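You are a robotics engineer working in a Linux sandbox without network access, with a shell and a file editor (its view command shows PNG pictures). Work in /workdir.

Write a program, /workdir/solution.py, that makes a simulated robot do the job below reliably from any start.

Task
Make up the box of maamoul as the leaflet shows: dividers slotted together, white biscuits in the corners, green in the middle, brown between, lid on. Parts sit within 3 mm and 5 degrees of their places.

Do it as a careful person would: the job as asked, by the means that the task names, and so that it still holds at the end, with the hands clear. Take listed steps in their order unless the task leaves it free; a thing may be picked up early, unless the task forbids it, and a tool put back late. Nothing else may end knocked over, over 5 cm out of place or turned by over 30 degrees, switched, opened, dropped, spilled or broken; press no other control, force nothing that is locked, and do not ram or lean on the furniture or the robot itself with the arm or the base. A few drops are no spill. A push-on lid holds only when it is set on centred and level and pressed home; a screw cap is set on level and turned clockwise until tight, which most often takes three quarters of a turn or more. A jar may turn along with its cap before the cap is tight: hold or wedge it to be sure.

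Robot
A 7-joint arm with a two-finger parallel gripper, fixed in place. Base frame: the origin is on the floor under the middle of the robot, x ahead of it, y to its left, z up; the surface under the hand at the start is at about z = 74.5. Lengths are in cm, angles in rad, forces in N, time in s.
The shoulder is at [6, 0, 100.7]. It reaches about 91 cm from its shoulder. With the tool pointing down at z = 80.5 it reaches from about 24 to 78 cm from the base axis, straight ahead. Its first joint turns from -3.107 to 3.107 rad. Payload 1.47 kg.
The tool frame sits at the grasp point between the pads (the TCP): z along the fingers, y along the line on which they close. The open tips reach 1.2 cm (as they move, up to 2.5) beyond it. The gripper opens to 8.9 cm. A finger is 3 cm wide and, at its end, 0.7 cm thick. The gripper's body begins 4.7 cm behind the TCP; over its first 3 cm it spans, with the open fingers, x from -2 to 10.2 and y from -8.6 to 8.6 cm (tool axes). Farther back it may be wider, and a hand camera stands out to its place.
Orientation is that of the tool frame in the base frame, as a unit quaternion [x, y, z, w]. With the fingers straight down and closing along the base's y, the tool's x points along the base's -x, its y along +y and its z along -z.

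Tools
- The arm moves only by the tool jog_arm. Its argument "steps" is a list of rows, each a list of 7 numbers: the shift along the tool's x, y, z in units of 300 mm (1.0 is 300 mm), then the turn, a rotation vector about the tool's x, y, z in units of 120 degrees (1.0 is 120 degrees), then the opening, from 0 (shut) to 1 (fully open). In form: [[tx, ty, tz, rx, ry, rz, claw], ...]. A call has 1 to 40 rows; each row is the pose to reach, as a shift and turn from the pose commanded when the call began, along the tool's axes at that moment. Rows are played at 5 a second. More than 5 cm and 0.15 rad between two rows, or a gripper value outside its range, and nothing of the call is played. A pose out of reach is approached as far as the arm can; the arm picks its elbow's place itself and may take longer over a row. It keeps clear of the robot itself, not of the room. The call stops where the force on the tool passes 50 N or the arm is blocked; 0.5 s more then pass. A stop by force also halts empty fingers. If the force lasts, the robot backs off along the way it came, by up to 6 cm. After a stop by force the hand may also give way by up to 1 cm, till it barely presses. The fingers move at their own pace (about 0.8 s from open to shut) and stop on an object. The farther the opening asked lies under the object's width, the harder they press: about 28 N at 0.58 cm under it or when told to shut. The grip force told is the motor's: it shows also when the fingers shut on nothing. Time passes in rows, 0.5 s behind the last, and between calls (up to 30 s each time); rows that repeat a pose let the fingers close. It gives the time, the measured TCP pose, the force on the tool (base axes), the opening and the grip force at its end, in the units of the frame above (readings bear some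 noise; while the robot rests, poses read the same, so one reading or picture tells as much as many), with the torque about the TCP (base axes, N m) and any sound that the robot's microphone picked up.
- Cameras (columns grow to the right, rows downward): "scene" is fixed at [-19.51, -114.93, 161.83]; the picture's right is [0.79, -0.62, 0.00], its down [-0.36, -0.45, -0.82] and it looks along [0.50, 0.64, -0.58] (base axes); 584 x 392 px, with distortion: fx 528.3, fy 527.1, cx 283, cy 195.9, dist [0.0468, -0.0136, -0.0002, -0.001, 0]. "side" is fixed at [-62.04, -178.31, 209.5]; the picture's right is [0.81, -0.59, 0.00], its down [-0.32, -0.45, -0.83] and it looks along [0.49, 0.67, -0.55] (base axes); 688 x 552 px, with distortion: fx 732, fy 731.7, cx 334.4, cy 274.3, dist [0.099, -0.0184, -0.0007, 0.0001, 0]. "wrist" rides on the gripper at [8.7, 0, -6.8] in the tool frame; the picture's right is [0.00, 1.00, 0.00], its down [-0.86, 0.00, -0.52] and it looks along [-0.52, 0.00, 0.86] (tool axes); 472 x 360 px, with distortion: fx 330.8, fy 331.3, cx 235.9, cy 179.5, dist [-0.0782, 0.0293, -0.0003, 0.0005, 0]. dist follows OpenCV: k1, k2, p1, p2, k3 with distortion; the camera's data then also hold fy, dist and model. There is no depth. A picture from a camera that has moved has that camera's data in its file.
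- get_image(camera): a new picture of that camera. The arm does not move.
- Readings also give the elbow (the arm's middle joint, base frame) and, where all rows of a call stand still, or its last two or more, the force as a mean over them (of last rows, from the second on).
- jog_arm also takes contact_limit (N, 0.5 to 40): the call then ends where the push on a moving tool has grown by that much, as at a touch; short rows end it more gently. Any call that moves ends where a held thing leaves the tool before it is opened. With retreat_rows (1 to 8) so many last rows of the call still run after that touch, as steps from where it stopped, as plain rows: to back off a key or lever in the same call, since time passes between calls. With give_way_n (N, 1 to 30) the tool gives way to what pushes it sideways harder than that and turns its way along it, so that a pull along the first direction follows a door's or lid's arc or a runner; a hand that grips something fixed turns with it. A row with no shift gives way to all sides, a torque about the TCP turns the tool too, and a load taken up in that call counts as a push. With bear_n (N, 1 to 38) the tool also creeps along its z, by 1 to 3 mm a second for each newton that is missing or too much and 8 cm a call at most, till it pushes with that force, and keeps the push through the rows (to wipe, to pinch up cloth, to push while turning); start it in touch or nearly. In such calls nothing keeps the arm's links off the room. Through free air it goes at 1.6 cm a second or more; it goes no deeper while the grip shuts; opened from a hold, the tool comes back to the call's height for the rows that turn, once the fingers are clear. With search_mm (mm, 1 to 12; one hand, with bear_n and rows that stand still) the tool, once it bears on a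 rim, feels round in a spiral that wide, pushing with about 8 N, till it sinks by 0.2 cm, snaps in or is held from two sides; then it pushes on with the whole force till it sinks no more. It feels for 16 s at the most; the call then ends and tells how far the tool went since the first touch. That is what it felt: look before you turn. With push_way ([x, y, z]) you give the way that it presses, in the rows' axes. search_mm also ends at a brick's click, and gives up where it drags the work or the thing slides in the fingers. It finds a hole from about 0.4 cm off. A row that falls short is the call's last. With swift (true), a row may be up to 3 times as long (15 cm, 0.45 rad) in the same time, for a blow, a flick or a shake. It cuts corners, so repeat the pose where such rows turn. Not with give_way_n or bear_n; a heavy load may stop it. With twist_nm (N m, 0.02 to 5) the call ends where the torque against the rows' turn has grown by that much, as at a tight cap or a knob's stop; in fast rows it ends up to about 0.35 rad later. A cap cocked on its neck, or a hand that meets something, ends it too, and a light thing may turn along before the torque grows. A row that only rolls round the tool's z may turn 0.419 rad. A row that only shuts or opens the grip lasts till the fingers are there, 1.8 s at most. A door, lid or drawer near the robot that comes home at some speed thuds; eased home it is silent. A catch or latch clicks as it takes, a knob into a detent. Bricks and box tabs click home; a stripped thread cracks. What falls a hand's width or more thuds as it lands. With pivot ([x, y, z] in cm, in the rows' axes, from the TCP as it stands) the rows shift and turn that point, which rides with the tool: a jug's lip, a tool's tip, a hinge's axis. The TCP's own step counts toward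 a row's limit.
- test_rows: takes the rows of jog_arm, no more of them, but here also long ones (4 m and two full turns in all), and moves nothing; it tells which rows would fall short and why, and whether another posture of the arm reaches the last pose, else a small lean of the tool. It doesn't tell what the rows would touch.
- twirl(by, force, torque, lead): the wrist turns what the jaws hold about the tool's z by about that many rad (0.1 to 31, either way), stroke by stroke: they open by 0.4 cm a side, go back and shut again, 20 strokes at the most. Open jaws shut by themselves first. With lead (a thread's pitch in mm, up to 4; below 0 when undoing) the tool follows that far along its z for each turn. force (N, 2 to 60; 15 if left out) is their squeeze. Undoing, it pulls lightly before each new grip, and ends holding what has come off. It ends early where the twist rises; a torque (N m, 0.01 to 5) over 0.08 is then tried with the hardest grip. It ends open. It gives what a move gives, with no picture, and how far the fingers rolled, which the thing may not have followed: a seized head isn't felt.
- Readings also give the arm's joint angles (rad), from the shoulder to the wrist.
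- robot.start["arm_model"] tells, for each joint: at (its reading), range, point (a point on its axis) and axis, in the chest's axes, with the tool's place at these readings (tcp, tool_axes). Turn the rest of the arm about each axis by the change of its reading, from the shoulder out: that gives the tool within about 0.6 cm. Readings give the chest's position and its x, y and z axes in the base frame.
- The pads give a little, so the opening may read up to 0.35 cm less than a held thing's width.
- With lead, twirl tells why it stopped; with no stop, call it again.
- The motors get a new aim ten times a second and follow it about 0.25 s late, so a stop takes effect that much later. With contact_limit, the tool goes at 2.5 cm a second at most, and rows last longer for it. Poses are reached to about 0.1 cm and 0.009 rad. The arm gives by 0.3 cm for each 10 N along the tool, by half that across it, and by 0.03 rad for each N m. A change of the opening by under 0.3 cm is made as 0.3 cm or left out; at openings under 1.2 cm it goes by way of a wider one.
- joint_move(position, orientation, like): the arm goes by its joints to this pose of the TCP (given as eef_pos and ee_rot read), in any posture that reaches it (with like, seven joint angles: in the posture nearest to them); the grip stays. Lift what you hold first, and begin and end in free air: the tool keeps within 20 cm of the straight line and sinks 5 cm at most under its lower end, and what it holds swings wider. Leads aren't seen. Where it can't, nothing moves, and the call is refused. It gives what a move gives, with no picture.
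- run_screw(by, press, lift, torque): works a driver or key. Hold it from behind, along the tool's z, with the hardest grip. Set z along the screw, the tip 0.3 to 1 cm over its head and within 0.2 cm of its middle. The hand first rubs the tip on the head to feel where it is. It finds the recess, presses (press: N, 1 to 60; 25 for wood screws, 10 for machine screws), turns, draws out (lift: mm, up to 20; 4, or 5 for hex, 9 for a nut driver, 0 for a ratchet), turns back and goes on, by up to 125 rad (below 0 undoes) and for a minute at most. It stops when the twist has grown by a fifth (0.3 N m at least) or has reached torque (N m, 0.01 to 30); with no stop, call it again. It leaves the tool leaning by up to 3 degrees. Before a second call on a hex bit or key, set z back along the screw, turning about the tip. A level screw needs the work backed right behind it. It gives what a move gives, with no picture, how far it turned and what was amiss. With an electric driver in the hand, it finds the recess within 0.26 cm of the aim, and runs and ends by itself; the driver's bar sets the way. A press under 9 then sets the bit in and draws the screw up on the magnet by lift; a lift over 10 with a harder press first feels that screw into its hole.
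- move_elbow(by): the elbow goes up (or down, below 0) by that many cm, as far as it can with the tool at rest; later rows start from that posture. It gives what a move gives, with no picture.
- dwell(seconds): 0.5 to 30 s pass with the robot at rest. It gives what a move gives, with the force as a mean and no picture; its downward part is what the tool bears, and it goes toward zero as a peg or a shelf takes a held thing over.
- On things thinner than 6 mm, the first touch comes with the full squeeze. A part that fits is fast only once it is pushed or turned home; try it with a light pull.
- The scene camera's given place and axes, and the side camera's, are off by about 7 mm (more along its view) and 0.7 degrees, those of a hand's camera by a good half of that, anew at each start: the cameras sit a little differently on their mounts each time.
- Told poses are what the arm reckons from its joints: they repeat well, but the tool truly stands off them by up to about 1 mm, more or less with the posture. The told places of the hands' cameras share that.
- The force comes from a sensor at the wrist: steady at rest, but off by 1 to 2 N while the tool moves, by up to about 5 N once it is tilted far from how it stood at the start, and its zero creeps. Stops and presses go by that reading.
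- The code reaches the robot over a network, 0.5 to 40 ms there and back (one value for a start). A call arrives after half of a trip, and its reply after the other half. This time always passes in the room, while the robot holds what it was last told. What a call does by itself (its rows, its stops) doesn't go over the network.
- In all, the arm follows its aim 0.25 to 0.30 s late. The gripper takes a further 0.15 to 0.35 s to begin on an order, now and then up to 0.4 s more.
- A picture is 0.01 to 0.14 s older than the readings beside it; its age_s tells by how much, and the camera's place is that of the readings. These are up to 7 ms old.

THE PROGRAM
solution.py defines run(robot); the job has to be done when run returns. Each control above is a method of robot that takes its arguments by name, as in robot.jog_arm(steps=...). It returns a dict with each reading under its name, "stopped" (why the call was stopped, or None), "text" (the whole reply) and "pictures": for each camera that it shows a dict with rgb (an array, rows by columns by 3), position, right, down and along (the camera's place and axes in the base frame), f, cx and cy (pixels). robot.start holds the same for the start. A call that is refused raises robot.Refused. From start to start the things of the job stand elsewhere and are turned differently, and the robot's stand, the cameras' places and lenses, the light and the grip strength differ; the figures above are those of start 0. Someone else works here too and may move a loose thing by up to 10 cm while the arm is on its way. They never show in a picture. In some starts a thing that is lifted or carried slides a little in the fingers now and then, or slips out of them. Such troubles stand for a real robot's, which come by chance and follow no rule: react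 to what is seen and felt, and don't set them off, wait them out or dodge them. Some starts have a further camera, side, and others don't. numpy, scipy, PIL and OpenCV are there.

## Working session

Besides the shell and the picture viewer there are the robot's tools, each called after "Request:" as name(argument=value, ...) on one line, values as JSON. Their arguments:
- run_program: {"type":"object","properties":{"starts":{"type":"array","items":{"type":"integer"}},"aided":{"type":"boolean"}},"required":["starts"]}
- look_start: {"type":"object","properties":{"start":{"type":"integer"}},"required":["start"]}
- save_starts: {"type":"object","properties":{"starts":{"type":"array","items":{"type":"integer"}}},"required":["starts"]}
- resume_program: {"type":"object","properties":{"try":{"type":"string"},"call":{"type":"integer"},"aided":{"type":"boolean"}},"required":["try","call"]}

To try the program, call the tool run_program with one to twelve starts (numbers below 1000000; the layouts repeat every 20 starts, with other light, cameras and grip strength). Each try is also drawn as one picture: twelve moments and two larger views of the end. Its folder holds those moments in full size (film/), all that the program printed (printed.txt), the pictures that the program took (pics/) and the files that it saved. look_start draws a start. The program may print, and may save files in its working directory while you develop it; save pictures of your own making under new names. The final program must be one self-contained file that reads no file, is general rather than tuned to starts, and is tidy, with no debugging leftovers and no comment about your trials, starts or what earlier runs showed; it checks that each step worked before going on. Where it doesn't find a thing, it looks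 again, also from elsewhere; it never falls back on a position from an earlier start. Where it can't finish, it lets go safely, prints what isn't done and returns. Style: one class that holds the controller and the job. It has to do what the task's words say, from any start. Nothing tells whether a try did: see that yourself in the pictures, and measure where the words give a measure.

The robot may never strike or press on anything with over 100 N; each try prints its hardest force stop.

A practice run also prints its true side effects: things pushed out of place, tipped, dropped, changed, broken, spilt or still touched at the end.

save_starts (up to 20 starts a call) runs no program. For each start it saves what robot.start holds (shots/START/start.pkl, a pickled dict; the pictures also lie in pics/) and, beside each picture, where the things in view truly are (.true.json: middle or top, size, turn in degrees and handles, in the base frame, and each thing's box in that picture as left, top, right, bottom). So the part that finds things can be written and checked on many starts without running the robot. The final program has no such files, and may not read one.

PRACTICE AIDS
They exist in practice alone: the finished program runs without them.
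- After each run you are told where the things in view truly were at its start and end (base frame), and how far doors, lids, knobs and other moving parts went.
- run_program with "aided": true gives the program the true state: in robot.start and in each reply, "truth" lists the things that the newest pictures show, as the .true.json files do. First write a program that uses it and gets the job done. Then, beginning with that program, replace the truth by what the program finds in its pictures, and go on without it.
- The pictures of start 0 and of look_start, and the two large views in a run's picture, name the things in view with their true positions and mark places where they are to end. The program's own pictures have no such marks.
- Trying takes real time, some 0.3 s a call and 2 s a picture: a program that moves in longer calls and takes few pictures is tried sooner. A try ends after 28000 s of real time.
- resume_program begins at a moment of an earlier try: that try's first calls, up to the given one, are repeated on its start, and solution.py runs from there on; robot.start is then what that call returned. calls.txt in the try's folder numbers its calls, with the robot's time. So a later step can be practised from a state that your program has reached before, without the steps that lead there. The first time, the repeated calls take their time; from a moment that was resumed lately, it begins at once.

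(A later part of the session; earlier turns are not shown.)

```bash
cd /workdir && cat src/job.py
```

```text
# ---------------------------------------------------------------- the hand
# The hand's frame is the tool's turned over: x toward the camera, z up the fingers.

OVER = np.diag([1.0, -1.0, -1.0, 1.0])
EYE = np.array([[0, -0.8559, -0.5171, 8.655], [-1, 0, 0, 0], [0, 0.5171, -0.8559, 6.85], [0, 0, 0, 1]])
SHOULDER = np.array([6.0, 0.0, 100.7])
FULL_OPENING, FINGER_WIDTH, FINGER_TINT = 8.9, 3.0, (0.1, -0.125)
MOST_STRETCH, FULL_STRETCH = 63.8, 64.6
WORK_WIDTH = 20.0
ATTEMPTS, MISHAPS = 16, 7
SLIP = "left the tool"


def tip_reach(opening):
    return np.interp(opening, [2, 3.9, 4.5, 6, FULL_OPENING], [2.42, 2.32, 2.24, 2.0, 1.2])


def lowest_point(hand, opening):
    """The height of the fingertips' lower corner."""
    return apply(hand, [(s * FINGER_WIDTH / 2, 0, -tip_reach(opening)) for s in (1, -1)])[:, 2].min()


def finger_blocks(opening):
    inner, tip = opening / 2, tip_reach(opening) + 0.2
    return [block for s in (1, -1) for block in (
        ((-1.75, s * (inner - 0.15), -tip), (1.75, s * (inner + 0.95), 6)),
        ((-1.75, s * inner, 2 - tip), (1.75, s * (inner + 2.2), 6)))]


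def colour_balance(view, hand, opening):
    """The gains that take a camera's colour cast away, judged by the grey fingers."""
    points = [(x, s * (opening / 2 + 0.15), z) for s in (1, -1)
              for x in np.linspace(-0.5, 1, 7) for z in np.linspace(-0.5, 1, 7)]
    tint = np.median(tint_of(colours(view, project(view, apply(hand, points)))), axis=0)
    red, blue = np.exp(0.8 * (FINGER_TINT - tint))
    return np.float32([red, 1, blue])


def bearing(pose):
    return np.arctan2(pose[1, 3], pose[0, 3] - SHOULDER[0])


def twist(hand):
    """How far the wrist is turned from having the camera away from the robot."""
    return wrap(yaw_of(hand) - bearing(hand))


def stretch(hand):
    """The distance from the shoulder to the wrist that this pose takes."""
    flange = apply(hand, 24.7 * UP) - SHOULDER
    return norm(flange - 7.6 * unit(np.cross(np.cross(UP, flange), hand[:3, 2])))


def facing(place, turn=0.0):
    """The level pose at this place whose x points away from the robot, plus a turn."""
    return step(*place[:3, 3], rz=bearing(place) + turn)


def least_twisted(pose, hand_on_thing=np.eye(4)):
    """A thing's pose or its half turn, whichever is easier on the wrist that holds it."""
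    return min(pose, pose @ step(rz=np.pi), key=lambda p: abs(twist(p @ hand_on_thing)))


def leaned(tips, opening):
    """The hand with its fingertips at a pose, leaning no more than reach demands."""
    hands = [tips @ step(ry=-lean) @ step(z=tip_reach(opening)) for lean in np.arange(0, 0.56, 0.05)]
    return min(hands, key=lambda hand: max(stretch(raised(hand, 7)), MOST_STRETCH))


def within_reach(hand, limit=MOST_STRETCH):
    """The pose, drawn toward the robot as far as the arm's length demands."""
    while stretch(hand) > limit:
        hand = step(*-0.2 * facing(hand)[:3, 0]) @ hand
    return hand


def viewpoint(place, distance, lean):
    """A hand within reach whose camera, on the place's x side, looks at the place."""
    return within_reach(place @ step(ry=-lean) @ step(*-apply(EYE, distance * UP)))


def path(start, end, stride):
    """Poses on the straight way between two hands, turning the way the wrist can."""
    def parts(hand):
        heading = bearing(hand) + twist(hand)
        return np.r_[hand[:3, 3], heading, turn_of(step(rz=-heading) @ hand)]

    a, b = parts(start), parts(end)
    count = int(max(norm((b - a)[:3]) / stride, norm((b - a)[3:]) / 0.13)) + 1
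    return [step(*p[:3], rz=p[3]) @ step(0, 0, 0, *p[4:]) for p in np.linspace(a, b, count + 1)[1:]]


class MaamoulPacker:
    """The arm's controller and the job.

    A step that fails raises RuntimeError, and a search that finds nothing LookupError.
    """

    def __init__(self, robot):
        self.robot = robot
        self.troubles = RuntimeError, robot.Refused
        self.state = robot.start
        view = make_view(robot.start["pictures"]["wrist"])
        self.hand = view.camera @ inv(EYE)
        self.balance = colour_balance(view, self.hand, robot.start["opening"])
        self.reading_bias = self.hand[:3, 3] - robot.start["eef_pos"]
        self.aim, self.opening = self.hand, FULL_OPENING
        self.mount = np.eye(4)
        self.table = TABLE_HEIGHT
        self.box = None
        self.homes = {}
        self.packed = []
        self.held = None
        self.mishaps, self.blocked = 0, []
        self.upset = set()

    # ------------------------------------------------------------ moving

    def note(self, reply, aim):
        """Takes in a reply; rows count from the commanded pose, so that is kept track of."""
        self.state = reply
        hand = step(*reply["eef_pos"] + self.reading_bias)
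        hand[:3, :3] = Rotation.from_quat(reply["ee_rot"]).as_matrix()
        self.hand = hand @ OVER
        lag = inv(self.hand) @ aim
        self.aim = self.hand @ step(*np.clip(lag[:3, 3], -0.08, 0.08),
                                    *np.clip(turn_of(lag), -0.007, 0.007))

    def jog(self, poses, openings=None, **options):
        """Plays poses as rows; tells whether they were played without the touch asked for."""
        rows = []
        for pose, opening in zip(poses, openings or [self.opening] * len(poses)):
            change = OVER @ inv(self.aim) @ pose @ OVER
            rows.append(np.r_[change[:3, 3] / 30, turn_of(change) / np.radians(120),
                              opening / FULL_OPENING].tolist())
        self.note(self.robot.jog_arm(steps=rows, **options), poses[-1])
        stop = None if openings else self.state["stopped"]
        if stop and SLIP in stop:
            self.held = None
            raise RuntimeError(stop)
        if stop and "contact_limit" not in options:
            raise RuntimeError(stop)
        if not self.state["stopped"] and norm((self.hand - poses[-1])[:3, 3]) > 2:
            raise RuntimeError("the arm does not reach there")
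        return not stop

    def go(self, *hands, stride=2.6):
        """Moves through free air by way of these poses."""
        poses = [within_reach(pose, FULL_STRETCH) for a, b in zip((self.aim,) + hands, hands)
                 for pose in path(a, b, stride) + [b]]
        for i in range(0, len(poses), 22):
            self.jog(poses[i:i + 22])

    def travel(self, hand, height=11.0):
        """Goes to a pose, crossing no lower than this height over the table."""
        ends = [raised(end, max(0, self.table + height - end[2, 3])) for end in (self.aim, hand)]
        self.go(*ends, hand)

    def rise(self, height):
        """Goes straight up, if the hand is under this height over the table."""
        if self.aim[2, 3] < self.table + height - 0.5:
            self.go(raised(self.aim, self.table + height - self.aim[2, 3]), stride=2)

    def feel(self, hand, force, stride=0.3):
        """Moves slowly to a pose unless it meets this force; tells whether it got there."""
        poses = path(self.aim, hand, stride)
        return all(self.jog(poses[i:i + 40], contact_limit=force) for i in range(0, len(poses), 40))

    def settle(self, hand):
        """Goes to a pose as exactly as the arm's steps allow."""
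        self.go(hand)
        for _ in range(3):
            miss = inv(self.hand) @ hand
            if norm(miss[:2, 3]) + 9 * abs(yaw_of(miss)) < 0.1:
                break
            self.jog([self.aim @ step(*0.6 * miss[:3, 3], *0.6 * turn_of(miss))])

    def grip(self, *openings):
        self.opening = openings[-1]
        self.jog([self.aim] * len(openings), openings)

    def rest(self):
        """Brings the hand up and back, with the elbow upright and the camera outward."""
        self.rise(20)
        heading = bearing(self.hand)
        hand = step(*SHOULDER, rz=heading) @ step(x=36, z=9)
        reply = self.robot.joint_move(
            position=(hand[:3, 3] - self.reading_bias).tolist(),
            orientation=Rotation.from_matrix((hand @ OVER)[:3, :3]).as_quat().tolist(),
            like=[float(heading), -0.4, 0.0, 2.05, 0.0, 1.48, 0.0])
        self.note(reply, hand)

    # ----------------------------------------------------------- looking

    def look(self):
        view = make_view(self.robot.get_image(camera="wrist")["pictures"]["wrist"])
        self.hand = view.camera @ inv(EYE)
        view.camera = view.camera @ self.mount
        view.rgb *= self.balance
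        view.screens = [(self.hand, finger_blocks(self.state["opening"]))]
        return view

    def look_from(self, hand, height=11.0):
        if abs(apply(inv(facing(self.hand)), self.state["elbow"])[1]) > 12 and not self.held:
            trace("elbow", self.state["joint angles"])  #D
            self.rest()
        self.travel(hand, height)
        return self.look()

    def off_row(self, point):
        """How far a point lies from the row of work that runs from the biscuits to the lid."""
        a, b = (self.homes[shape.name][:2, 3] for shape in (BROWN, LID))
        share = np.clip((point[:2] - a) @ (b - a) / norm(b - a) ** 2, 0, 1)
        return norm(point[:2] - a - share * (b - a))

    def overhang(self, hand):
        """How far a hand's camera stands out toward the leaflet, or past the row of work."""
        camera = apply(hand, (10, 0, 6))
        return max(0, apply(inv(self.box), camera)[1] - 12, self.off_row(camera) - WORK_WIDTH)

    def standing(self, view, shape):
        """The things of this shape, not yet packed, that a picture shows near the work."""
        heights = self.table + np.atleast_1d(shape.stands) + (0 if shape is BOX else TRAY_FLOOR)
        eye, along = view.camera[:3, 3], view.camera[:3, 2]
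        taken = [self.box @ seat for other, seat in self.packed if other.round == shape.round]
        return [pose for distance in (heights - eye[2]) / along[2]
                for pose in sightings(view, shape, eye + distance * along, 24 + distance)
                if self.off_row(pose[:3, 3]) < WORK_WIDTH
                and (shape is BOX or all(apart(pose, place) > 1.5 for place in taken))]

    def views_for(self, shape):
        """Pictures of where the shape belongs, then of all round the work."""
        if not self.held:
            self.rise(10)
            self.opening = FULL_OPENING
        yield self.look_from(viewpoint(facing(self.homes[shape.name]), 34, 0.4))
        for name in dict.fromkeys(s.name for s in (shape, BOX, LONG, SHORT)):
            for turn in (0, -1.2, -2.3, 1.2, 2.3):
                trace("SEARCHING", shape.name, name, turn)  #D
                yield self.look_from(viewpoint(facing(self.homes[name], turn) @ step(x=-7), 36, 0.1))

    def find(self, shape):
        """Looks for things of this shape that are not packed yet; gives them and the picture."""
        for view in self.views_for(shape):
            found = self.standing(view, shape)
            if found:
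                trace("found", shape.name, [(brief(p), round(agreement(view, shape, p), 2)) for p in found])  #D
                return found, view
        raise LookupError(f"no {shape.name} is to be seen")

    def confirm(self, view, shape, pose, play):
        """The pose of a thing seen before, from a closer picture that has to show it."""
        pose, _ = fit([view], shape, pose, play, (9, 6, 4, 3) if shape.round else (6, 4, 2, 2))
        trace("confirm", shape.name, brief(pose), round(agreement(view, shape, pose), 2))  #D
        if agreement(view, shape, pose) < shape.enough:
            raise RuntimeError(f"the {shape.name} is not where it was")
        return pose

    def see_box(self, view):
        """Follows the box in a picture; tells whether it shows."""
        shape = with_parts(BOX, self.packed)
        if self.held:
            view = screened(view, self.hand @ self.held.pose, self.held.shape)
        level = step(*self.box[:2, 3], self.table + BOX_HEIGHT, rz=yaw_of(self.box))
        pose, _ = fit([view], shape, level, (0.5, 0.5, 0.03, 0, 0, 0.05))
        trace("box", brief(pose), round(agreement(view, shape, pose), 2))  #D
        if not shows(view, shape, pose):
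            found = sightings(view, with_parts(BOX, self.packed[:4]), level[:3, 3], 50)
            if not found:
                return False
            pose = min(found[0], found[0] @ step(rz=np.pi), key=lambda p: abs(yaw_of(inv(level) @ p)))
            trace("BOX MOVED", brief(pose))  #D
        self.box = self.homes[BOX.name] = pose
        return True

    def look_at_box(self):
        for view in self.views_for(BOX):
            if self.see_box(view):
                return view
        raise LookupError("the box is not to be seen")

    def look_over(self, hand_at_box, height=11.0):
        """A picture from a pose that is given in the box's axes, following the box if it has moved."""
        for _ in range(3):
            box, view = self.box, self.look_from(self.box @ hand_at_box, height)
            if self.held:
                self.see_held(view)
            if not self.see_box(view):
                self.look_at_box()
            if apart(box @ step(x=8), self.box @ step(x=8)) < 0.6:
                return view
        raise RuntimeError("the box does not stay in place")

    def survey(self):
        """Finds the row of work; then the box exactly, and how the camera sits on the hand."""
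        self.mount = np.eye(4)
        self.rest()
        scene = make_view(self.robot.get_image(camera="scene")["pictures"]["scene"])

        def likeliest(shape):
            return guesses(scene, shape, np.array([50, 0, self.table + shape.stands]), 170, 12, 0.4)

        lid = likeliest(LID)[0]
        box = max(likeliest(BOX), key=lambda p: 18 < apart(p, lid) < 60)
        lid, box = step(*lid[:2, 3], self.table), step(*box[:2, 3], self.table)
        row = unit(box[:3, 3] - lid[:3, 3])
        self.homes = {shape.name: step(*offset * row) @ place for shape, place, offset in (
            (LID, lid, 0), (SHORT, lid, 14), (BOX, box, 0), (LONG, box, 20), (BROWN, box, 29))}
        box = self.find(BOX)[0][0]
        back = least_twisted(box @ step(rz=np.pi / 2))
        views = [self.look_from(viewpoint(back @ step(rz=turn) @ step(x=1.5), distance, lean))
                 for turn, distance, lean in ((0, 25, 0.55), (-2.0, 30, 0), (-1.6, 18, 0),
                                              (0, 21, -0.15), (1.6, 18, 0), (2.0, 30, 0))]
        self.box, self.mount = fit(views, BOX, back @ step(rz=-np.pi / 2), (2, 2, 2, 0, 0, 0.1),
                                   (14, 10, 7, 5, 3, 2, 2), (1, 1, 1, 0.02, 0.02, 0.02))
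        for view in views:
            view.camera = view.camera @ self.mount
        trace("calibrated", brief(self.box), self.mount[:3, 3], np.degrees(turn_of(self.mount)), [round(agreement(v, BOX, self.box), 2) for v in views])  #D
        if np.mean([agreement(view, BOX, self.box) for view in views]) < BOX.enough:
            raise RuntimeError("the pictures of the box do not agree")
        self.table = self.box[2, 3] - BOX_HEIGHT
< truncated lines 324-515 >
...ng_at(self.box @ wall)
        self.travel(raised(hand, 3), 0)
        self.feel(raised(hand, -1), 10, stride=0.2)
        self.held.pose = inv(self.hand) @ self.box @ wall
        trace("levelled", full(self.held.pose))  #D
        self.go(raised(self.aim, 1.5))

    def slot_in(self, seat):
        """Brings the held divider over its grooves and pushes it home."""
        shape, seat = self.held.shape, inv(self.box) @ least_twisted(self.box @ seat)
        for across, turn in ((0, 0), (0, 0), (0.08, 0), (-0.08, 0), (0, 0.008), (0, -0.008)):
            self.look_over(self.holding_at(raised(seat, BOX_DEPTH + 1.2)), 9.5)
            home = self.holding_at(self.box @ seat @ step(y=across, rz=turn))
            self.settle(raised(home, BOX_DEPTH + 1.0))
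            trace("miss", full(inv(raised(home, 5)) @ self.hand))  #D
            free = self.state["force"][2]
            if self.feel(raised(self.aim, -2.0), 10, stride=0.2) and self.state["force"][2] < free + 2:
                # Fingers on a short divider have to stay above the long one that they cross.
                lowest = home[2, 3] + (-0.6 if shape is LONG else 1.55)
                self.feel(raised(self.aim, lowest - self.aim[2, 3]), 12, stride=0.25)
                trace("short by", full(inv(home) @ self.hand), self.state["force"], self.state["wrist_torque"])  #D
                if self.hand[2, 3] < home[2, 3] + 2.2:
                    self.let_go()
                    self.press_divider(shape, seat, step())
                    return
            trace("ON THE RIM", self.state["force"], self.state["wrist_torque"])  #D
            self.go(raised(self.aim, 2.5), stride=0.6)
            self.level_divider(seat)
        raise RuntimeError("the divider does not enter its grooves")

    def press_divider(self, shape, seat, offset):
        """Pushes a divider down toward its higher end, the shut fingertips askew across its edge."""
        share = np.clip(32 * offset[2, 0], -0.54, 0.54)
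        tips = least_twisted(self.box @ seat @ step(x=share * shape.end))
        hand = tips @ step(z=tip_reach(0), rz=-np.copysign(0.6, twist(tips)))
        self.opening = 0.0
        self.travel(raised(hand, 3.5), 0)
        self.feel(raised(hand, -0.6), 8, stride=0.25)
        trace("pressed", full(inv(hand) @ self.hand))  #D

    # ---------------------------------------------------------- biscuits

    def biscuits_in(self, view):
        return [pose for shape in BISCUITS for pose in self.standing(view, shape)]

    def biscuit_grasps(self, pose, tips, others):
        """The hands that reach a biscuit, each with its merit: mostly the room for the fingers."""
        neighbours = [p[:3, 3] for p in others if apart(p, pose) > 2] + [SHOULDER]
        for turn in np.arange(-2.2, 2.21, 0.1):
            place = facing(pose, turn) @ tips
            hand = leaned(place, 2 * BISCUIT_RADIUS)
            hand = raised(hand, max(0, pose[2, 3] + 0.25 - lowest_point(hand, 2 * BISCUIT_RADIUS)))
            near = abs(apply(inv(place), neighbours)[:, :2])
            room = min(norm(np.maximum(abs(near - middle) - half, 0), axis=1).min()
                       for middle, half in (((0, 2.75), (1.5, 0.35)), ((0, 3.2), (0.5, 0.6))))
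            yield hand, (min(room - BISCUIT_RADIUS, 0.6) - self.hindrance(hand, 4.8)
                         - 0.1 * abs(turn) - tilt_of(hand) - 0.05 * self.overhang(hand)
                         - max(0, stretch(raised(hand, 7)) - MOST_STRETCH))

    def squeeze_gently(self):
        """Closes on a biscuit a hair's breadth at a time until it is just held."""
        width, touched = 2 * BISCUIT_RADIUS + 0.07, False
        while width > 3.5:
            # The fingers make no small moves, so each width is reached from a wider one.
            self.grip(width + 0.34, width)
            forces = [self.state["finger_force"]]
            if forces[0] > 0.55:
                forces += [self.robot.dwell(seconds=0.5)["finger_force"] for _ in range(2)]
                touched = True
            trace("squeeze", round(width, 3), self.state["opening"], round(np.mean(forces), 2))  #D
            if np.mean(forces) > 1.15:
                return
            width -= 0.012 if touched else 0.022

    def find_tumbled(self, shape):
        """Looks all round a biscuit that may lie any way up; gives its pose and an overview."""
        places, overview = self.find(varied(shape, enough=0.5))
        for place in sorted(places, key=lambda p: apart(p, self.homes[LONG.name])):
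            middle = raised(place, 1.3)
            hands = [viewpoint(facing(middle, turn), 18, -0.3) for turn in np.linspace(-2.3, 2.3, 7)]
            views = [overview] + [self.look_from(hand, 10) for hand in hands if not self.overhang(hand)]
            pose = tumbled([screened(view, self.box, BOX) for view in views], shape, middle)
            trace("TUMBLED", len(views), brief(place), pose is not None and brief(pose), [(t["centre"], t["tilt"]) for t in LOG[-1][2].get("truth") or [] if norm(t["centre"] - middle[:3, 3]) < 2.5])  #D
            if pose is not None:
                return pose, overview
        raise RuntimeError(f"it is not clear how the {shape.name} lies")

    def roll_upright(self, shape, pose, others):
        """Holds a tumbled biscuit like a wheel by its axle, and rolls it onto its foot on the tray."""
        axis, axle = pose[:3, 2], apply(pose, 0.7 * UP)
        hand, _ = max(self.biscuit_grasps(step(*axle - 0.7 * UP), step(), others),
                      key=lambda choice: choice[1] - 4 * abs(axis @ choice[0][:3, 1]))
        lean = np.arctan2(axis @ hand[:3, 0], axis[2]) / 5

        def hand_at(place, lean):
            return leaned(place @ step(ry=min(lean, 0.3)) @ step(z=-0.5), 2 * BISCUIT_RADIUS)

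        hand = hand_at(step(*axle, rz=yaw_of(hand)), lean)
        self.opening = 4.8
        self.travel(raised(hand, 5))
        self.reach(hand, 0.5)
        self.squeeze_gently()
        self.take_hold(shape, pose)
        tray = least_twisted(self.homes[LONG.name])
        way = np.clip(12 * lean, -4, 4)
        start, end = (hand_at(tray @ step(x=share * way, z=2), -lean) for share in (0.8, -0.2))
        self.travel(raised(start, 2))
        self.reach(start, 0.5)
        self.feel(raised(end, tray[2, 3] + 0.2 - lowest_point(end, self.opening)), 5, stride=0.15)
        trace("ROLLED", round(lean, 2), round(twist(hand), 2), full(inv(end) @ self.hand), self.state["finger_force"], self.state["force"])  #D
        self.let_go()

    def find_upright(self, shape):
        """Like find, for a kind of biscuit of which one may have tumbled: that is set upright."""
        for _ in range(5):
            pose, view = self.find_tumbled(shape)
            if pose[2, 2] > 0.98 and abs(pose[2, 3] - self.table - TRAY_FLOOR) < 0.3:
                return [step(*pose[:3, 3])], view
            self.roll_upright(shape, pose, self.biscuits_in(view))
        raise RuntimeError(f"the {shape.name} does not turn upright")

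    def take_biscuit(self, shape, seat):
        # For a corner cell the fingers are set off inward, clear of both walls.
        inward = -0.5 * np.sign(seat[1, 3]) * (seat[0, 3] != 0)
        tips = step(x=inward, z=shape.held_at)
        found, view = self.find_upright(shape) if shape.name in self.upset else self.find(shape)
        others = self.biscuits_in(view)
        pose, hand, merit = max(((p, hand, merit + agreement(view, shape, p)) for p in found
                                 for hand, merit in self.biscuit_grasps(p, tips, others)),
                                key=lambda choice: choice[2])
        trace("grasp", brief(pose), brief(hand), round(merit, 2), round(twist(hand), 2))  #D
        grasp = inv(pose) @ hand
        pose = self.confirm(view, shape, step(*pose[:2, 3], self.table + TRAY_FLOOR), (1, 1, 0, 0, 0, 0))
        self.opening = 4.8
        self.travel(raised(pose @ grasp, 4.5))
        self.reach(raised(pose @ grasp, 3.2))
        pose = self.confirm(self.look(), shape, pose, (1, 1, 0, 0, 0, 0))
        self.reach(pose @ grasp, 0.4)
        self.squeeze_gently()
        self.take_hold(shape, step(*pose[:3, 3], rz=yaw_of(self.hand)))

    def set_in(self, seat):
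        """Lowers the held biscuit into its cell as far as the fingers fit, and lets go."""
        self.look_over(self.holding_at(raised(seat, BOX_DEPTH + 1.5)), 9)
        hand = self.holding_at(self.box @ seat)
        dividers = self.box[2, 3] - BOX_DEPTH + DIVIDER_HEIGHT
        hand = raised(hand, dividers + 0.1 - lowest_point(hand, self.opening))
        self.go(raised(hand, 3))
        if not self.feel(hand, 2.5, stride=0.2) and self.hand[2, 3] > hand[2, 3] + 0.3:
            raise RuntimeError("the way into the cell is not free")
        trace("release", full(inv(hand) @ self.hand))  #D
        self.let_go()

    def centre_biscuit(self, shape, seat, offset):
        """Slides a biscuit to the middle of its cell with the fingertips resting on its top."""
        start = self.box @ seat @ offset
        hand = raised(facing(start), shape.height + tip_reach(0))
        self.opening = 0.0
        self.travel(raised(hand, 2), 0)
        if not self.feel(raised(hand, 0.45), 1.5, stride=0.15):
            raise RuntimeError(f"the {shape.name} does not lie flat")
        self.feel(raised(hand, -0.35), 1.0, stride=0.04)
        trace("NUDGE", full(inv(hand) @ self.hand))  #D
        end = step(*1.1 * ((self.box @ seat) - start)[:2, 3]) @ self.aim
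        self.jog([self.aim] * 4 + path(self.aim, end, 0.06) + [end], bear_n=2)
        self.go(raised(self.aim, 1), stride=0.5)

    # --------------------------------------------------------------- lid

    def review(self):
        """Looks whether the biscuits are all still in their places, and sees to those in doubt."""
        view = self.look_at_box()
        offsets = [(part, self.seated(view, *part)) for part in self.packed if part[0].round]
        for part, offset in offsets:
            if offset is None or norm(offset[:3, 3]) > 0.25:
                self.pack(*part, released=True)

    def grasp_lid(self, shape, pose):
        level = step(*pose[:3, 3], rz=yaw_of(pose))
        grasp = inv(level) @ leaned(raised(facing(level), 0.6), KNOB_WIDTH)
        self.opening = 4.5
        view = self.look_from(pose @ raised(grasp, 3))
        pose = self.confirm(view, shape, pose, (0.5, 0.5, 0.3, shape.sway, shape.sway, 0.05))
        self.reach(pose @ grasp)
        self.grip(0.0)
        self.take_hold(shape, pose)

    def take_lid(self, shape, seat):
        self.review()
        lid = FALLEN_LID if shape.name in self.upset else shape
        self.homes[lid.name] = self.find(lid)[0][0]
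        self.grasp_lid(lid, self.homes[lid.name])

    def put_on(self, seat):
        """Sets the held lid on the box, centred and level, and presses it home."""
        place = least_twisted(self.box @ seat, inv(self.held.pose))
        self.see_held(self.look_from(self.holding_at(raised(place, 2)), 10.5))
        home = self.holding_at(place)
        self.settle(raised(home, 1.1))
        self.feel(raised(self.aim, -1.7), 10, stride=0.15)
        trace("short by", full(inv(home) @ self.hand), self.state["force"], self.state["wrist_torque"])  #D
        if abs(self.hand[2, 3] - home[2, 3]) > 0.4:
            raise RuntimeError("the lid does not go home")
        self.let_go()

    def take_lid_off(self, shape, seat, offset):
        """Takes a lid that sits badly back to where it lay, to begin again."""
        self.grasp_lid(FALLEN_LID, self.box @ seat @ offset)
        self.held.source = least_twisted(self.homes[shape.name], inv(self.held.pose))
        self.put_back()

    # --------------------------------------------------------------- job

    def pack(self, shape, seat, released=False):
        """Fetches a part and sets it in, then looks and puts it right until it sits in its place."""
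        take, set_in, put_right = (
            (self.take_biscuit, self.set_in, self.centre_biscuit) if shape.round else
            (self.take_divider, self.slot_in, self.press_divider) if shape.thin else
            (self.take_lid, self.put_on, self.take_lid_off))
        self.mishaps, self.blocked = 0, []
        tolerance = 0.17 if shape.round else 0.25
        for attempt in range(ATTEMPTS):
            try:
                self.put_back()
                offset = None
                if attempt or released:
                    offset = self.inspect(shape, seat, wrap(0.6 * self.mishaps * released, 1.8))
                if offset is None and released:
                    raise RuntimeError("it does not show in its place")
                if offset is None:
                    take(shape, seat)
                    set_in(seat)
                    released = shape is not LID
                elif norm(offset[:3, 3]) < tolerance and norm(turn_of(offset)) < 0.025:
                    return
                else:
                    put_right(shape, seat, offset)
                    tolerance = min(tolerance + 0.02, 0.28)
            except self.troubles as trouble:
                trace("TROUBLE", trouble, brief(self.hand), self.state["force"])  #D
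                print(f"Trouble with a {shape.name}: {str(trouble).split(';')[0]}")
                if self.mishaps or SLIP in str(trouble):
                    self.upset.add(shape.name)
                self.mishaps += 1
                if self.mishaps == MISHAPS:
                    break
        raise RuntimeError(f"a {shape.name} could not be put in its place")

    def run(self):
        top, pitch = DIVIDER_HEIGHT - BOX_DEPTH, 2 * np.array(GROOVE)
        parts = [(LONG, step(y=s * GROOVE[1], z=top)) for s in (1, -1)]
        parts += [(SHORT, step(x=s * GROOVE[0], z=top, rz=np.pi / 2)) for s in (1, -1)]
        for shape, cells in ((WHITE, [(1, 1), (-1, 1), (1, -1), (-1, -1)]),
                             (BROWN, [(1, 0), (0, 1), (0, -1), (-1, 0)]), (GREEN, [(0, 0)])):
            # A biscuit's seat is so turned that the fingers come down over dividers, not walls.
            parts += [(shape, step(*pitch * (i, j), -BOX_DEPTH,
                                   rz=np.pi / 2 - (0.66 * i * j if j else i * np.pi / 2)))
                      for i, j in cells]
        parts.append((LID, step(z=LID_HEIGHT - LID_LIP)))
        try:
            try:
                self.survey()
            except self.troubles:
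                self.survey()
            for part in parts:
                self.pack(*part)
                self.packed.append(part)
            print("The box is made up.")
        except (LookupError, *self.troubles) as trouble:
            trace("STOPPED", traceback.format_exc())  #D
            left = [shape.name for shape, _ in parts[len(self.packed):]]
            print(f"Stopped: {trouble}. Not in place: {', '.join(left)}.")
        for finish in (self.put_back, self.rest):
            with suppress(*self.troubles):
                finish()


def run(robot):
    MaamoulPacker(robot).run()
```

```bash
cd /workdir && sed -n 320,520p src/job.py
```

```text
        trace("calibrated", brief(self.box), self.mount[:3, 3], np.degrees(turn_of(self.mount)), [round(agreement(v, BOX, self.box), 2) for v in views])  #D
        if np.mean([agreement(view, BOX, self.box) for view in views]) < BOX.enough:
            raise RuntimeError("the pictures of the box do not agree")
        self.table = self.box[2, 3] - BOX_HEIGHT
        for shape in (LONG, BROWN):
            found, _ = self.find(shape)
            self.homes[shape.name] = step(*np.mean(found, axis=0)[:2, 3], self.table + TRAY_FLOOR,
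                                          rz=yaw_of(found[0]))
        self.homes[WHITE.name] = self.homes[GREEN.name] = self.homes[BROWN.name]

    def seated(self, view, shape, seat):
        """The pose, in a seat's axes, of the part that a picture shows in it, or None."""
        play = ((1, 1, 0, 0, 0, 0) if shape.round else (0.03, 0.01, 1, 0, 0.1, 0) if shape.thin
                else (0.5, 0.5, 0.5, 0.1, 0.1, 0.1))
        if shape is not LID:
            others = with_parts(BOX, [part for part in self.packed if part[1] is not seat])
            view = screened(view, self.box, others)
        pose = max((fit([view], shape, self.box @ seat, play, reaches)[0]
                    for reaches in ((14, 9, 5, 3, 2), (5, 4, 3, 2))),
                   key=lambda p: agreement(view, shape, p))
        trace("seated", shape.name, full(inv(self.box @ seat) @ pose), round(agreement(view, shape, pose), 2))  #D
        return inv(self.box @ seat) @ pose if shows(view, shape, pose) else None

    def inspect(self, shape, seat, turn):
        """Takes a close look at a seat, from a side that the turn varies."""
        place = self.box @ seat
        if shape is LID:
            return self.seated(self.look_from(viewpoint(facing(place, turn), 30, 0.3)), shape, seat)
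        if shape.round:
            hand = viewpoint(facing(place, turn) @ step(x=-3), 20, 0.3)
        else:
            hand = viewpoint(least_twisted(place @ step(rz=np.pi / 2 + turn / 2)), 24, 0)
        return self.seated(self.look_over(inv(self.box) @ hand), shape, seat)

    # ----------------------------------------------------------- holding

    def hindrance(self, hand, opening):
        """What speaks against a grasp: the box in the fingers' way, and earlier touches there."""
        edges = apply(inv(hand) @ self.box, with_parts(BOX, self.packed).points)
        edges = abs(edges[edges[:, 2] > -tip_reach(opening) - 0.2, :2])
        room = norm(np.maximum(edges - (FINGER_WIDTH / 2, opening / 2 + 0.8), 0), axis=1)
        touches = sum(apart(hand, other) < 2 and abs(wrap(yaw_of(inv(other) @ hand), np.pi)) < 0.5
                      for other in self.blocked)
        return 2 * (1 - room.min(initial=1)) + touches

    def reach(self, hand, slack=0.0):
        """Brings the open fingers down round a thing; a touch may stop them short by the slack."""
        if not self.feel(hand, 3, stride=0.25) and self.hand[2, 3] > hand[2, 3] + slack:
            self.blocked.append(self.hand)
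            raise RuntimeError("the fingers met something on their way")

    def is_gripping(self):
        return self.state["finger_force"] > 0.5 and self.state["opening"] > 0.15

    def take_hold(self, shape, pose):
        """Notes how the thing that stood at this pose lies in the fingers, which have centred it."""
        if not self.is_gripping():
            raise RuntimeError(f"the fingers missed the {shape.name}")
        self.held = SimpleNamespace(shape=shape, pose=inv(self.hand) @ pose, source=pose)
        self.held.pose[1, 3] = 0

    def see_held(self, view):
        """Follows the held thing, which may have slid in the fingers."""
        shape, expected = self.held.shape, self.hand @ self.held.pose
        play = ((0.5, 0.1, 0.03, 0, 0, 0) if shape.round else (1, 0.1, 0, 0, 0, 0.01) if shape.thin
                else (0.5, 0.5, 0.5, 0.1, 0.1, 0.1))
        pose, _ = fit([view], shape, expected, play, (12, 8, 5, 3, 2))
        trace("held", shape.name, full(inv(expected) @ pose), round(agreement(view, shape, pose), 2), self.state["opening"], self.state["finger_force"])  #D
        if agreement(view, shape, pose) > 0.4:
            if not shape.round or apart(pose, expected) > 0.3:
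                self.held.pose = inv(self.hand) @ pose
        elif not self.is_gripping():
            raise RuntimeError(f"the {shape.name} has {SLIP}")

    def holding_at(self, pose):
        """The hand that brings the held thing to a pose."""
        return pose @ inv(self.held.pose)

    def let_go(self):
        self.grip(self.state["opening"] + (0.35 if self.held.shape.round else 1.0))
        self.held = None
        self.go(raised(self.aim, 5), stride=1.5)

    def put_back(self):
        """Frees the hand: what it still holds is set down where it came from."""
        if self.held and self.is_gripping():
            hand = self.holding_at(self.held.source)
            self.travel(raised(hand, 2.5))
            self.feel(raised(hand, -0.1), 1.5, stride=0.08)
            self.let_go()
        self.held = None

    # ---------------------------------------------------------- dividers

    def make_room(self):
        """Eases the box and a tray apart, if it was between them that the fingers were last stopped."""
        x, y, _ = (inv(self.box) @ self.blocked[-1])[:3, 3]
        if 0 < abs(x) - BOX_OUTER[0] < 5:
            self.blocked.pop()
            x = np.copysign(max(abs(x), BOX_OUTER[0] + 2.5), x)
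            hand = leaned(least_twisted(self.box @ step(x, y, -BOX_HEIGHT, rz=np.pi / 2)), 0)
            self.rise(8)
            self.opening = 0.0
            self.travel(raised(hand, BOX_HEIGHT + 0.5))
            self.feel(hand, 3, stride=0.2)
            self.go(raised(self.aim, 0.2))
            self.grip(*np.linspace(0.6, 4.2, 7))
            trace("SPREAD", full(inv(hand) @ self.hand), self.state["opening"], self.state["force"])  #D
            self.grip(3.0)

    def pinch_fallen(self, shape):
        """Takes a divider that has fallen flat by its long edges; tells whether there is one."""
        self.rise(10)
        self.opening = FULL_OPENING
        gap = 0.65 * self.homes[shape.name] + 0.35 * self.box
        views = [self.look_from(viewpoint(facing(place, turn), 33, 0.3)) for place, turn in (
            (gap, -0.8), (gap, 0), (gap, 0.8), (self.box, 0.5), (self.box, -0.5))]
        self.see_box(views[-1])
        face = lying(views, shape.face, (gap + self.box)[:2, 3] / 2, self.table)
        if face is None:
            return False
        self.opening = DIVIDER_HEIGHT + 0.8
        tips = least_twisted(face)
        slope = np.arcsin(tips[2, 1])
        askew = slope - np.clip(slope, -0.3, 0.3)
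        depth = 0.5 + abs(askew)
        hand = min((tips @ step(x=x, rx=-askew) @ step(z=tip_reach(self.opening) - depth)
                    for x in range(-3, 4)),
                   key=lambda h: self.hindrance(h, self.opening) + 0.05 * apart(h, face))
        grasp = inv(face) @ hand
        views.append(self.look_from(raised(hand, 6)))
        face, _ = fit(views, shape.face, face, (0.5, 0.5, 0.5, 0.1, 0.1, 0.1))
        trace("FALLEN", full(face), full(grasp), [round(agreement(v, shape.face, face), 2) for v in views])  #D
        self.reach(face @ grasp, 0.5)
        self.go(face @ grasp)
        self.grip(0.0)
        trace("PINCHED", full(inv(face @ grasp) @ self.hand), self.state["opening"], self.state["force"])  #D
        self.take_hold(shape, face @ step(rx=-askew * np.sign(grasp[0, 0])))
        if self.state["opening"] < 2:
            self.let_go()
            raise RuntimeError("the fallen divider has turned in the fingers")
        self.go(raised(self.aim, 1.2), stride=0.6)
        return True

    def stand_up(self):
        """Stands the pinched divider on edge across a corner of the box, and gives its pose.

        The rim keeps it flat while the hand rolls over, until the fingers snap onto its faces.
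        """
        rests = [self.box @ step(*np.multiply((i, j), BOX_INNER), rz=np.arctan2(i, -j))
                 @ step(-inv(self.held.pose)[0, 3], 4.3, DIVIDER_THICKNESS)
                 for i in (1, -1) for j in (1, -1)]
        rest = max((r for r in rests if abs(twist(self.holding_at(r))) < 2), key=lambda r: norm(r[:2, 3]))
        hand = self.holding_at(rest)
        self.travel(raised(hand, 1.5))
        self.feel(raised(hand, -0.7), 5, stride=0.2)
        edge = rest @ step(y=-DIVIDER_HEIGHT / 2)
        trace("RESTING", full(inv(hand) @ self.hand), self.state["opening"], self.state["force"])  #D
        for roll in np.arange(0.1, 1.0, 0.1):
            face = edge @ step(z=-0.2, rx=-roll) @ step(y=DIVIDER_HEIGHT / 2 * np.cos(roll))
            self.jog([self.holding_at(face)], [0.0], contact_limit=20)
            trace("ROLL", round(roll, 1), self.state["opening"], self.state["force"], self.state["wrist_torque"], (self.state["stopped"] or "")[:50], self.state["elbow"])  #D
            if self.state["opening"] < 2 * DIVIDER_THICKNESS or norm(self.state["force"]) > 25:
                break
        self.go(raised(self.aim, 2), raised(hand, 2), stride=1)
        if not self.is_gripping() or self.state["opening"] > 2 * DIVIDER_THICKNESS:
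            raise RuntimeError("the fallen divider does not turn upright")
        self.feel(raised(hand, -2), 6, stride=0.15)
        trace("STOOD", full(inv(hand) @ self.hand), self.state["opening"], self.state["force"])  #D
        self.let_go()
        return raised(rest, DIVIDER_HEIGHT - DIVIDER_THICKNESS)

    def take_divider(self, shape, seat):
        if self.blocked:
            self.make_room()
        if (self.mishaps or shape.name in self.upset) and self.pinch_fallen(shape):
            pose = least_twisted(self.stand_up())
        else:
            pose = least_twisted(min(self.find(shape)[0], key=lambda p: apart(p, self.box @ seat)))
        # Held near one end and with a lean, the divider shows the camera where that end is.
        tips = step(z=-1.6, ry=-0.22)
        tips[0, 3] = shape.end - 0.8 - (tips @ step(z=tip_reach(0)) @ EYE @ self.mount)[0, 3]
        self.opening = 1.8
        view = self.look_from(viewpoint(pose @ step(x=1), 22, 0.22))
        pose = self.confirm(view, shape, pose, (0.5, 0.5, 0.1, 0, 0, 0.05))
        self.go(raised(leaned(pose @ tips, 0), 2.8))
        pose = self.confirm(self.look(), shape, pose, (0.03, 0.3, 0.03, 0, 0, 0.02))
        self.reach(leaned(pose @ tips, 0))
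        self.grip(0.0)
        self.take_hold(shape, pose)
        self.go(raised(self.aim, 1.2), stride=0.6)

    def level_divider(self, seat):
        """Presses the held divider on the rim beside its seat, which levels it in the fingers."""
        wall = step(*unit(seat[:2, 3]) * BOX_GROOVED, DIVIDER_HEIGHT, rz=yaw_of(seat))
        hand = self.holding_at(self.box @ wall)
        self.travel(raised(hand, 3), 0)
        self.feel(raised(hand, -1), 10, stride=0.2)
        self.held.pose = inv(self.hand) @ self.box @ wall
        trace("levelled", full(self.held.pose))  #D
        self.go(raised(self.aim, 1.5))
```

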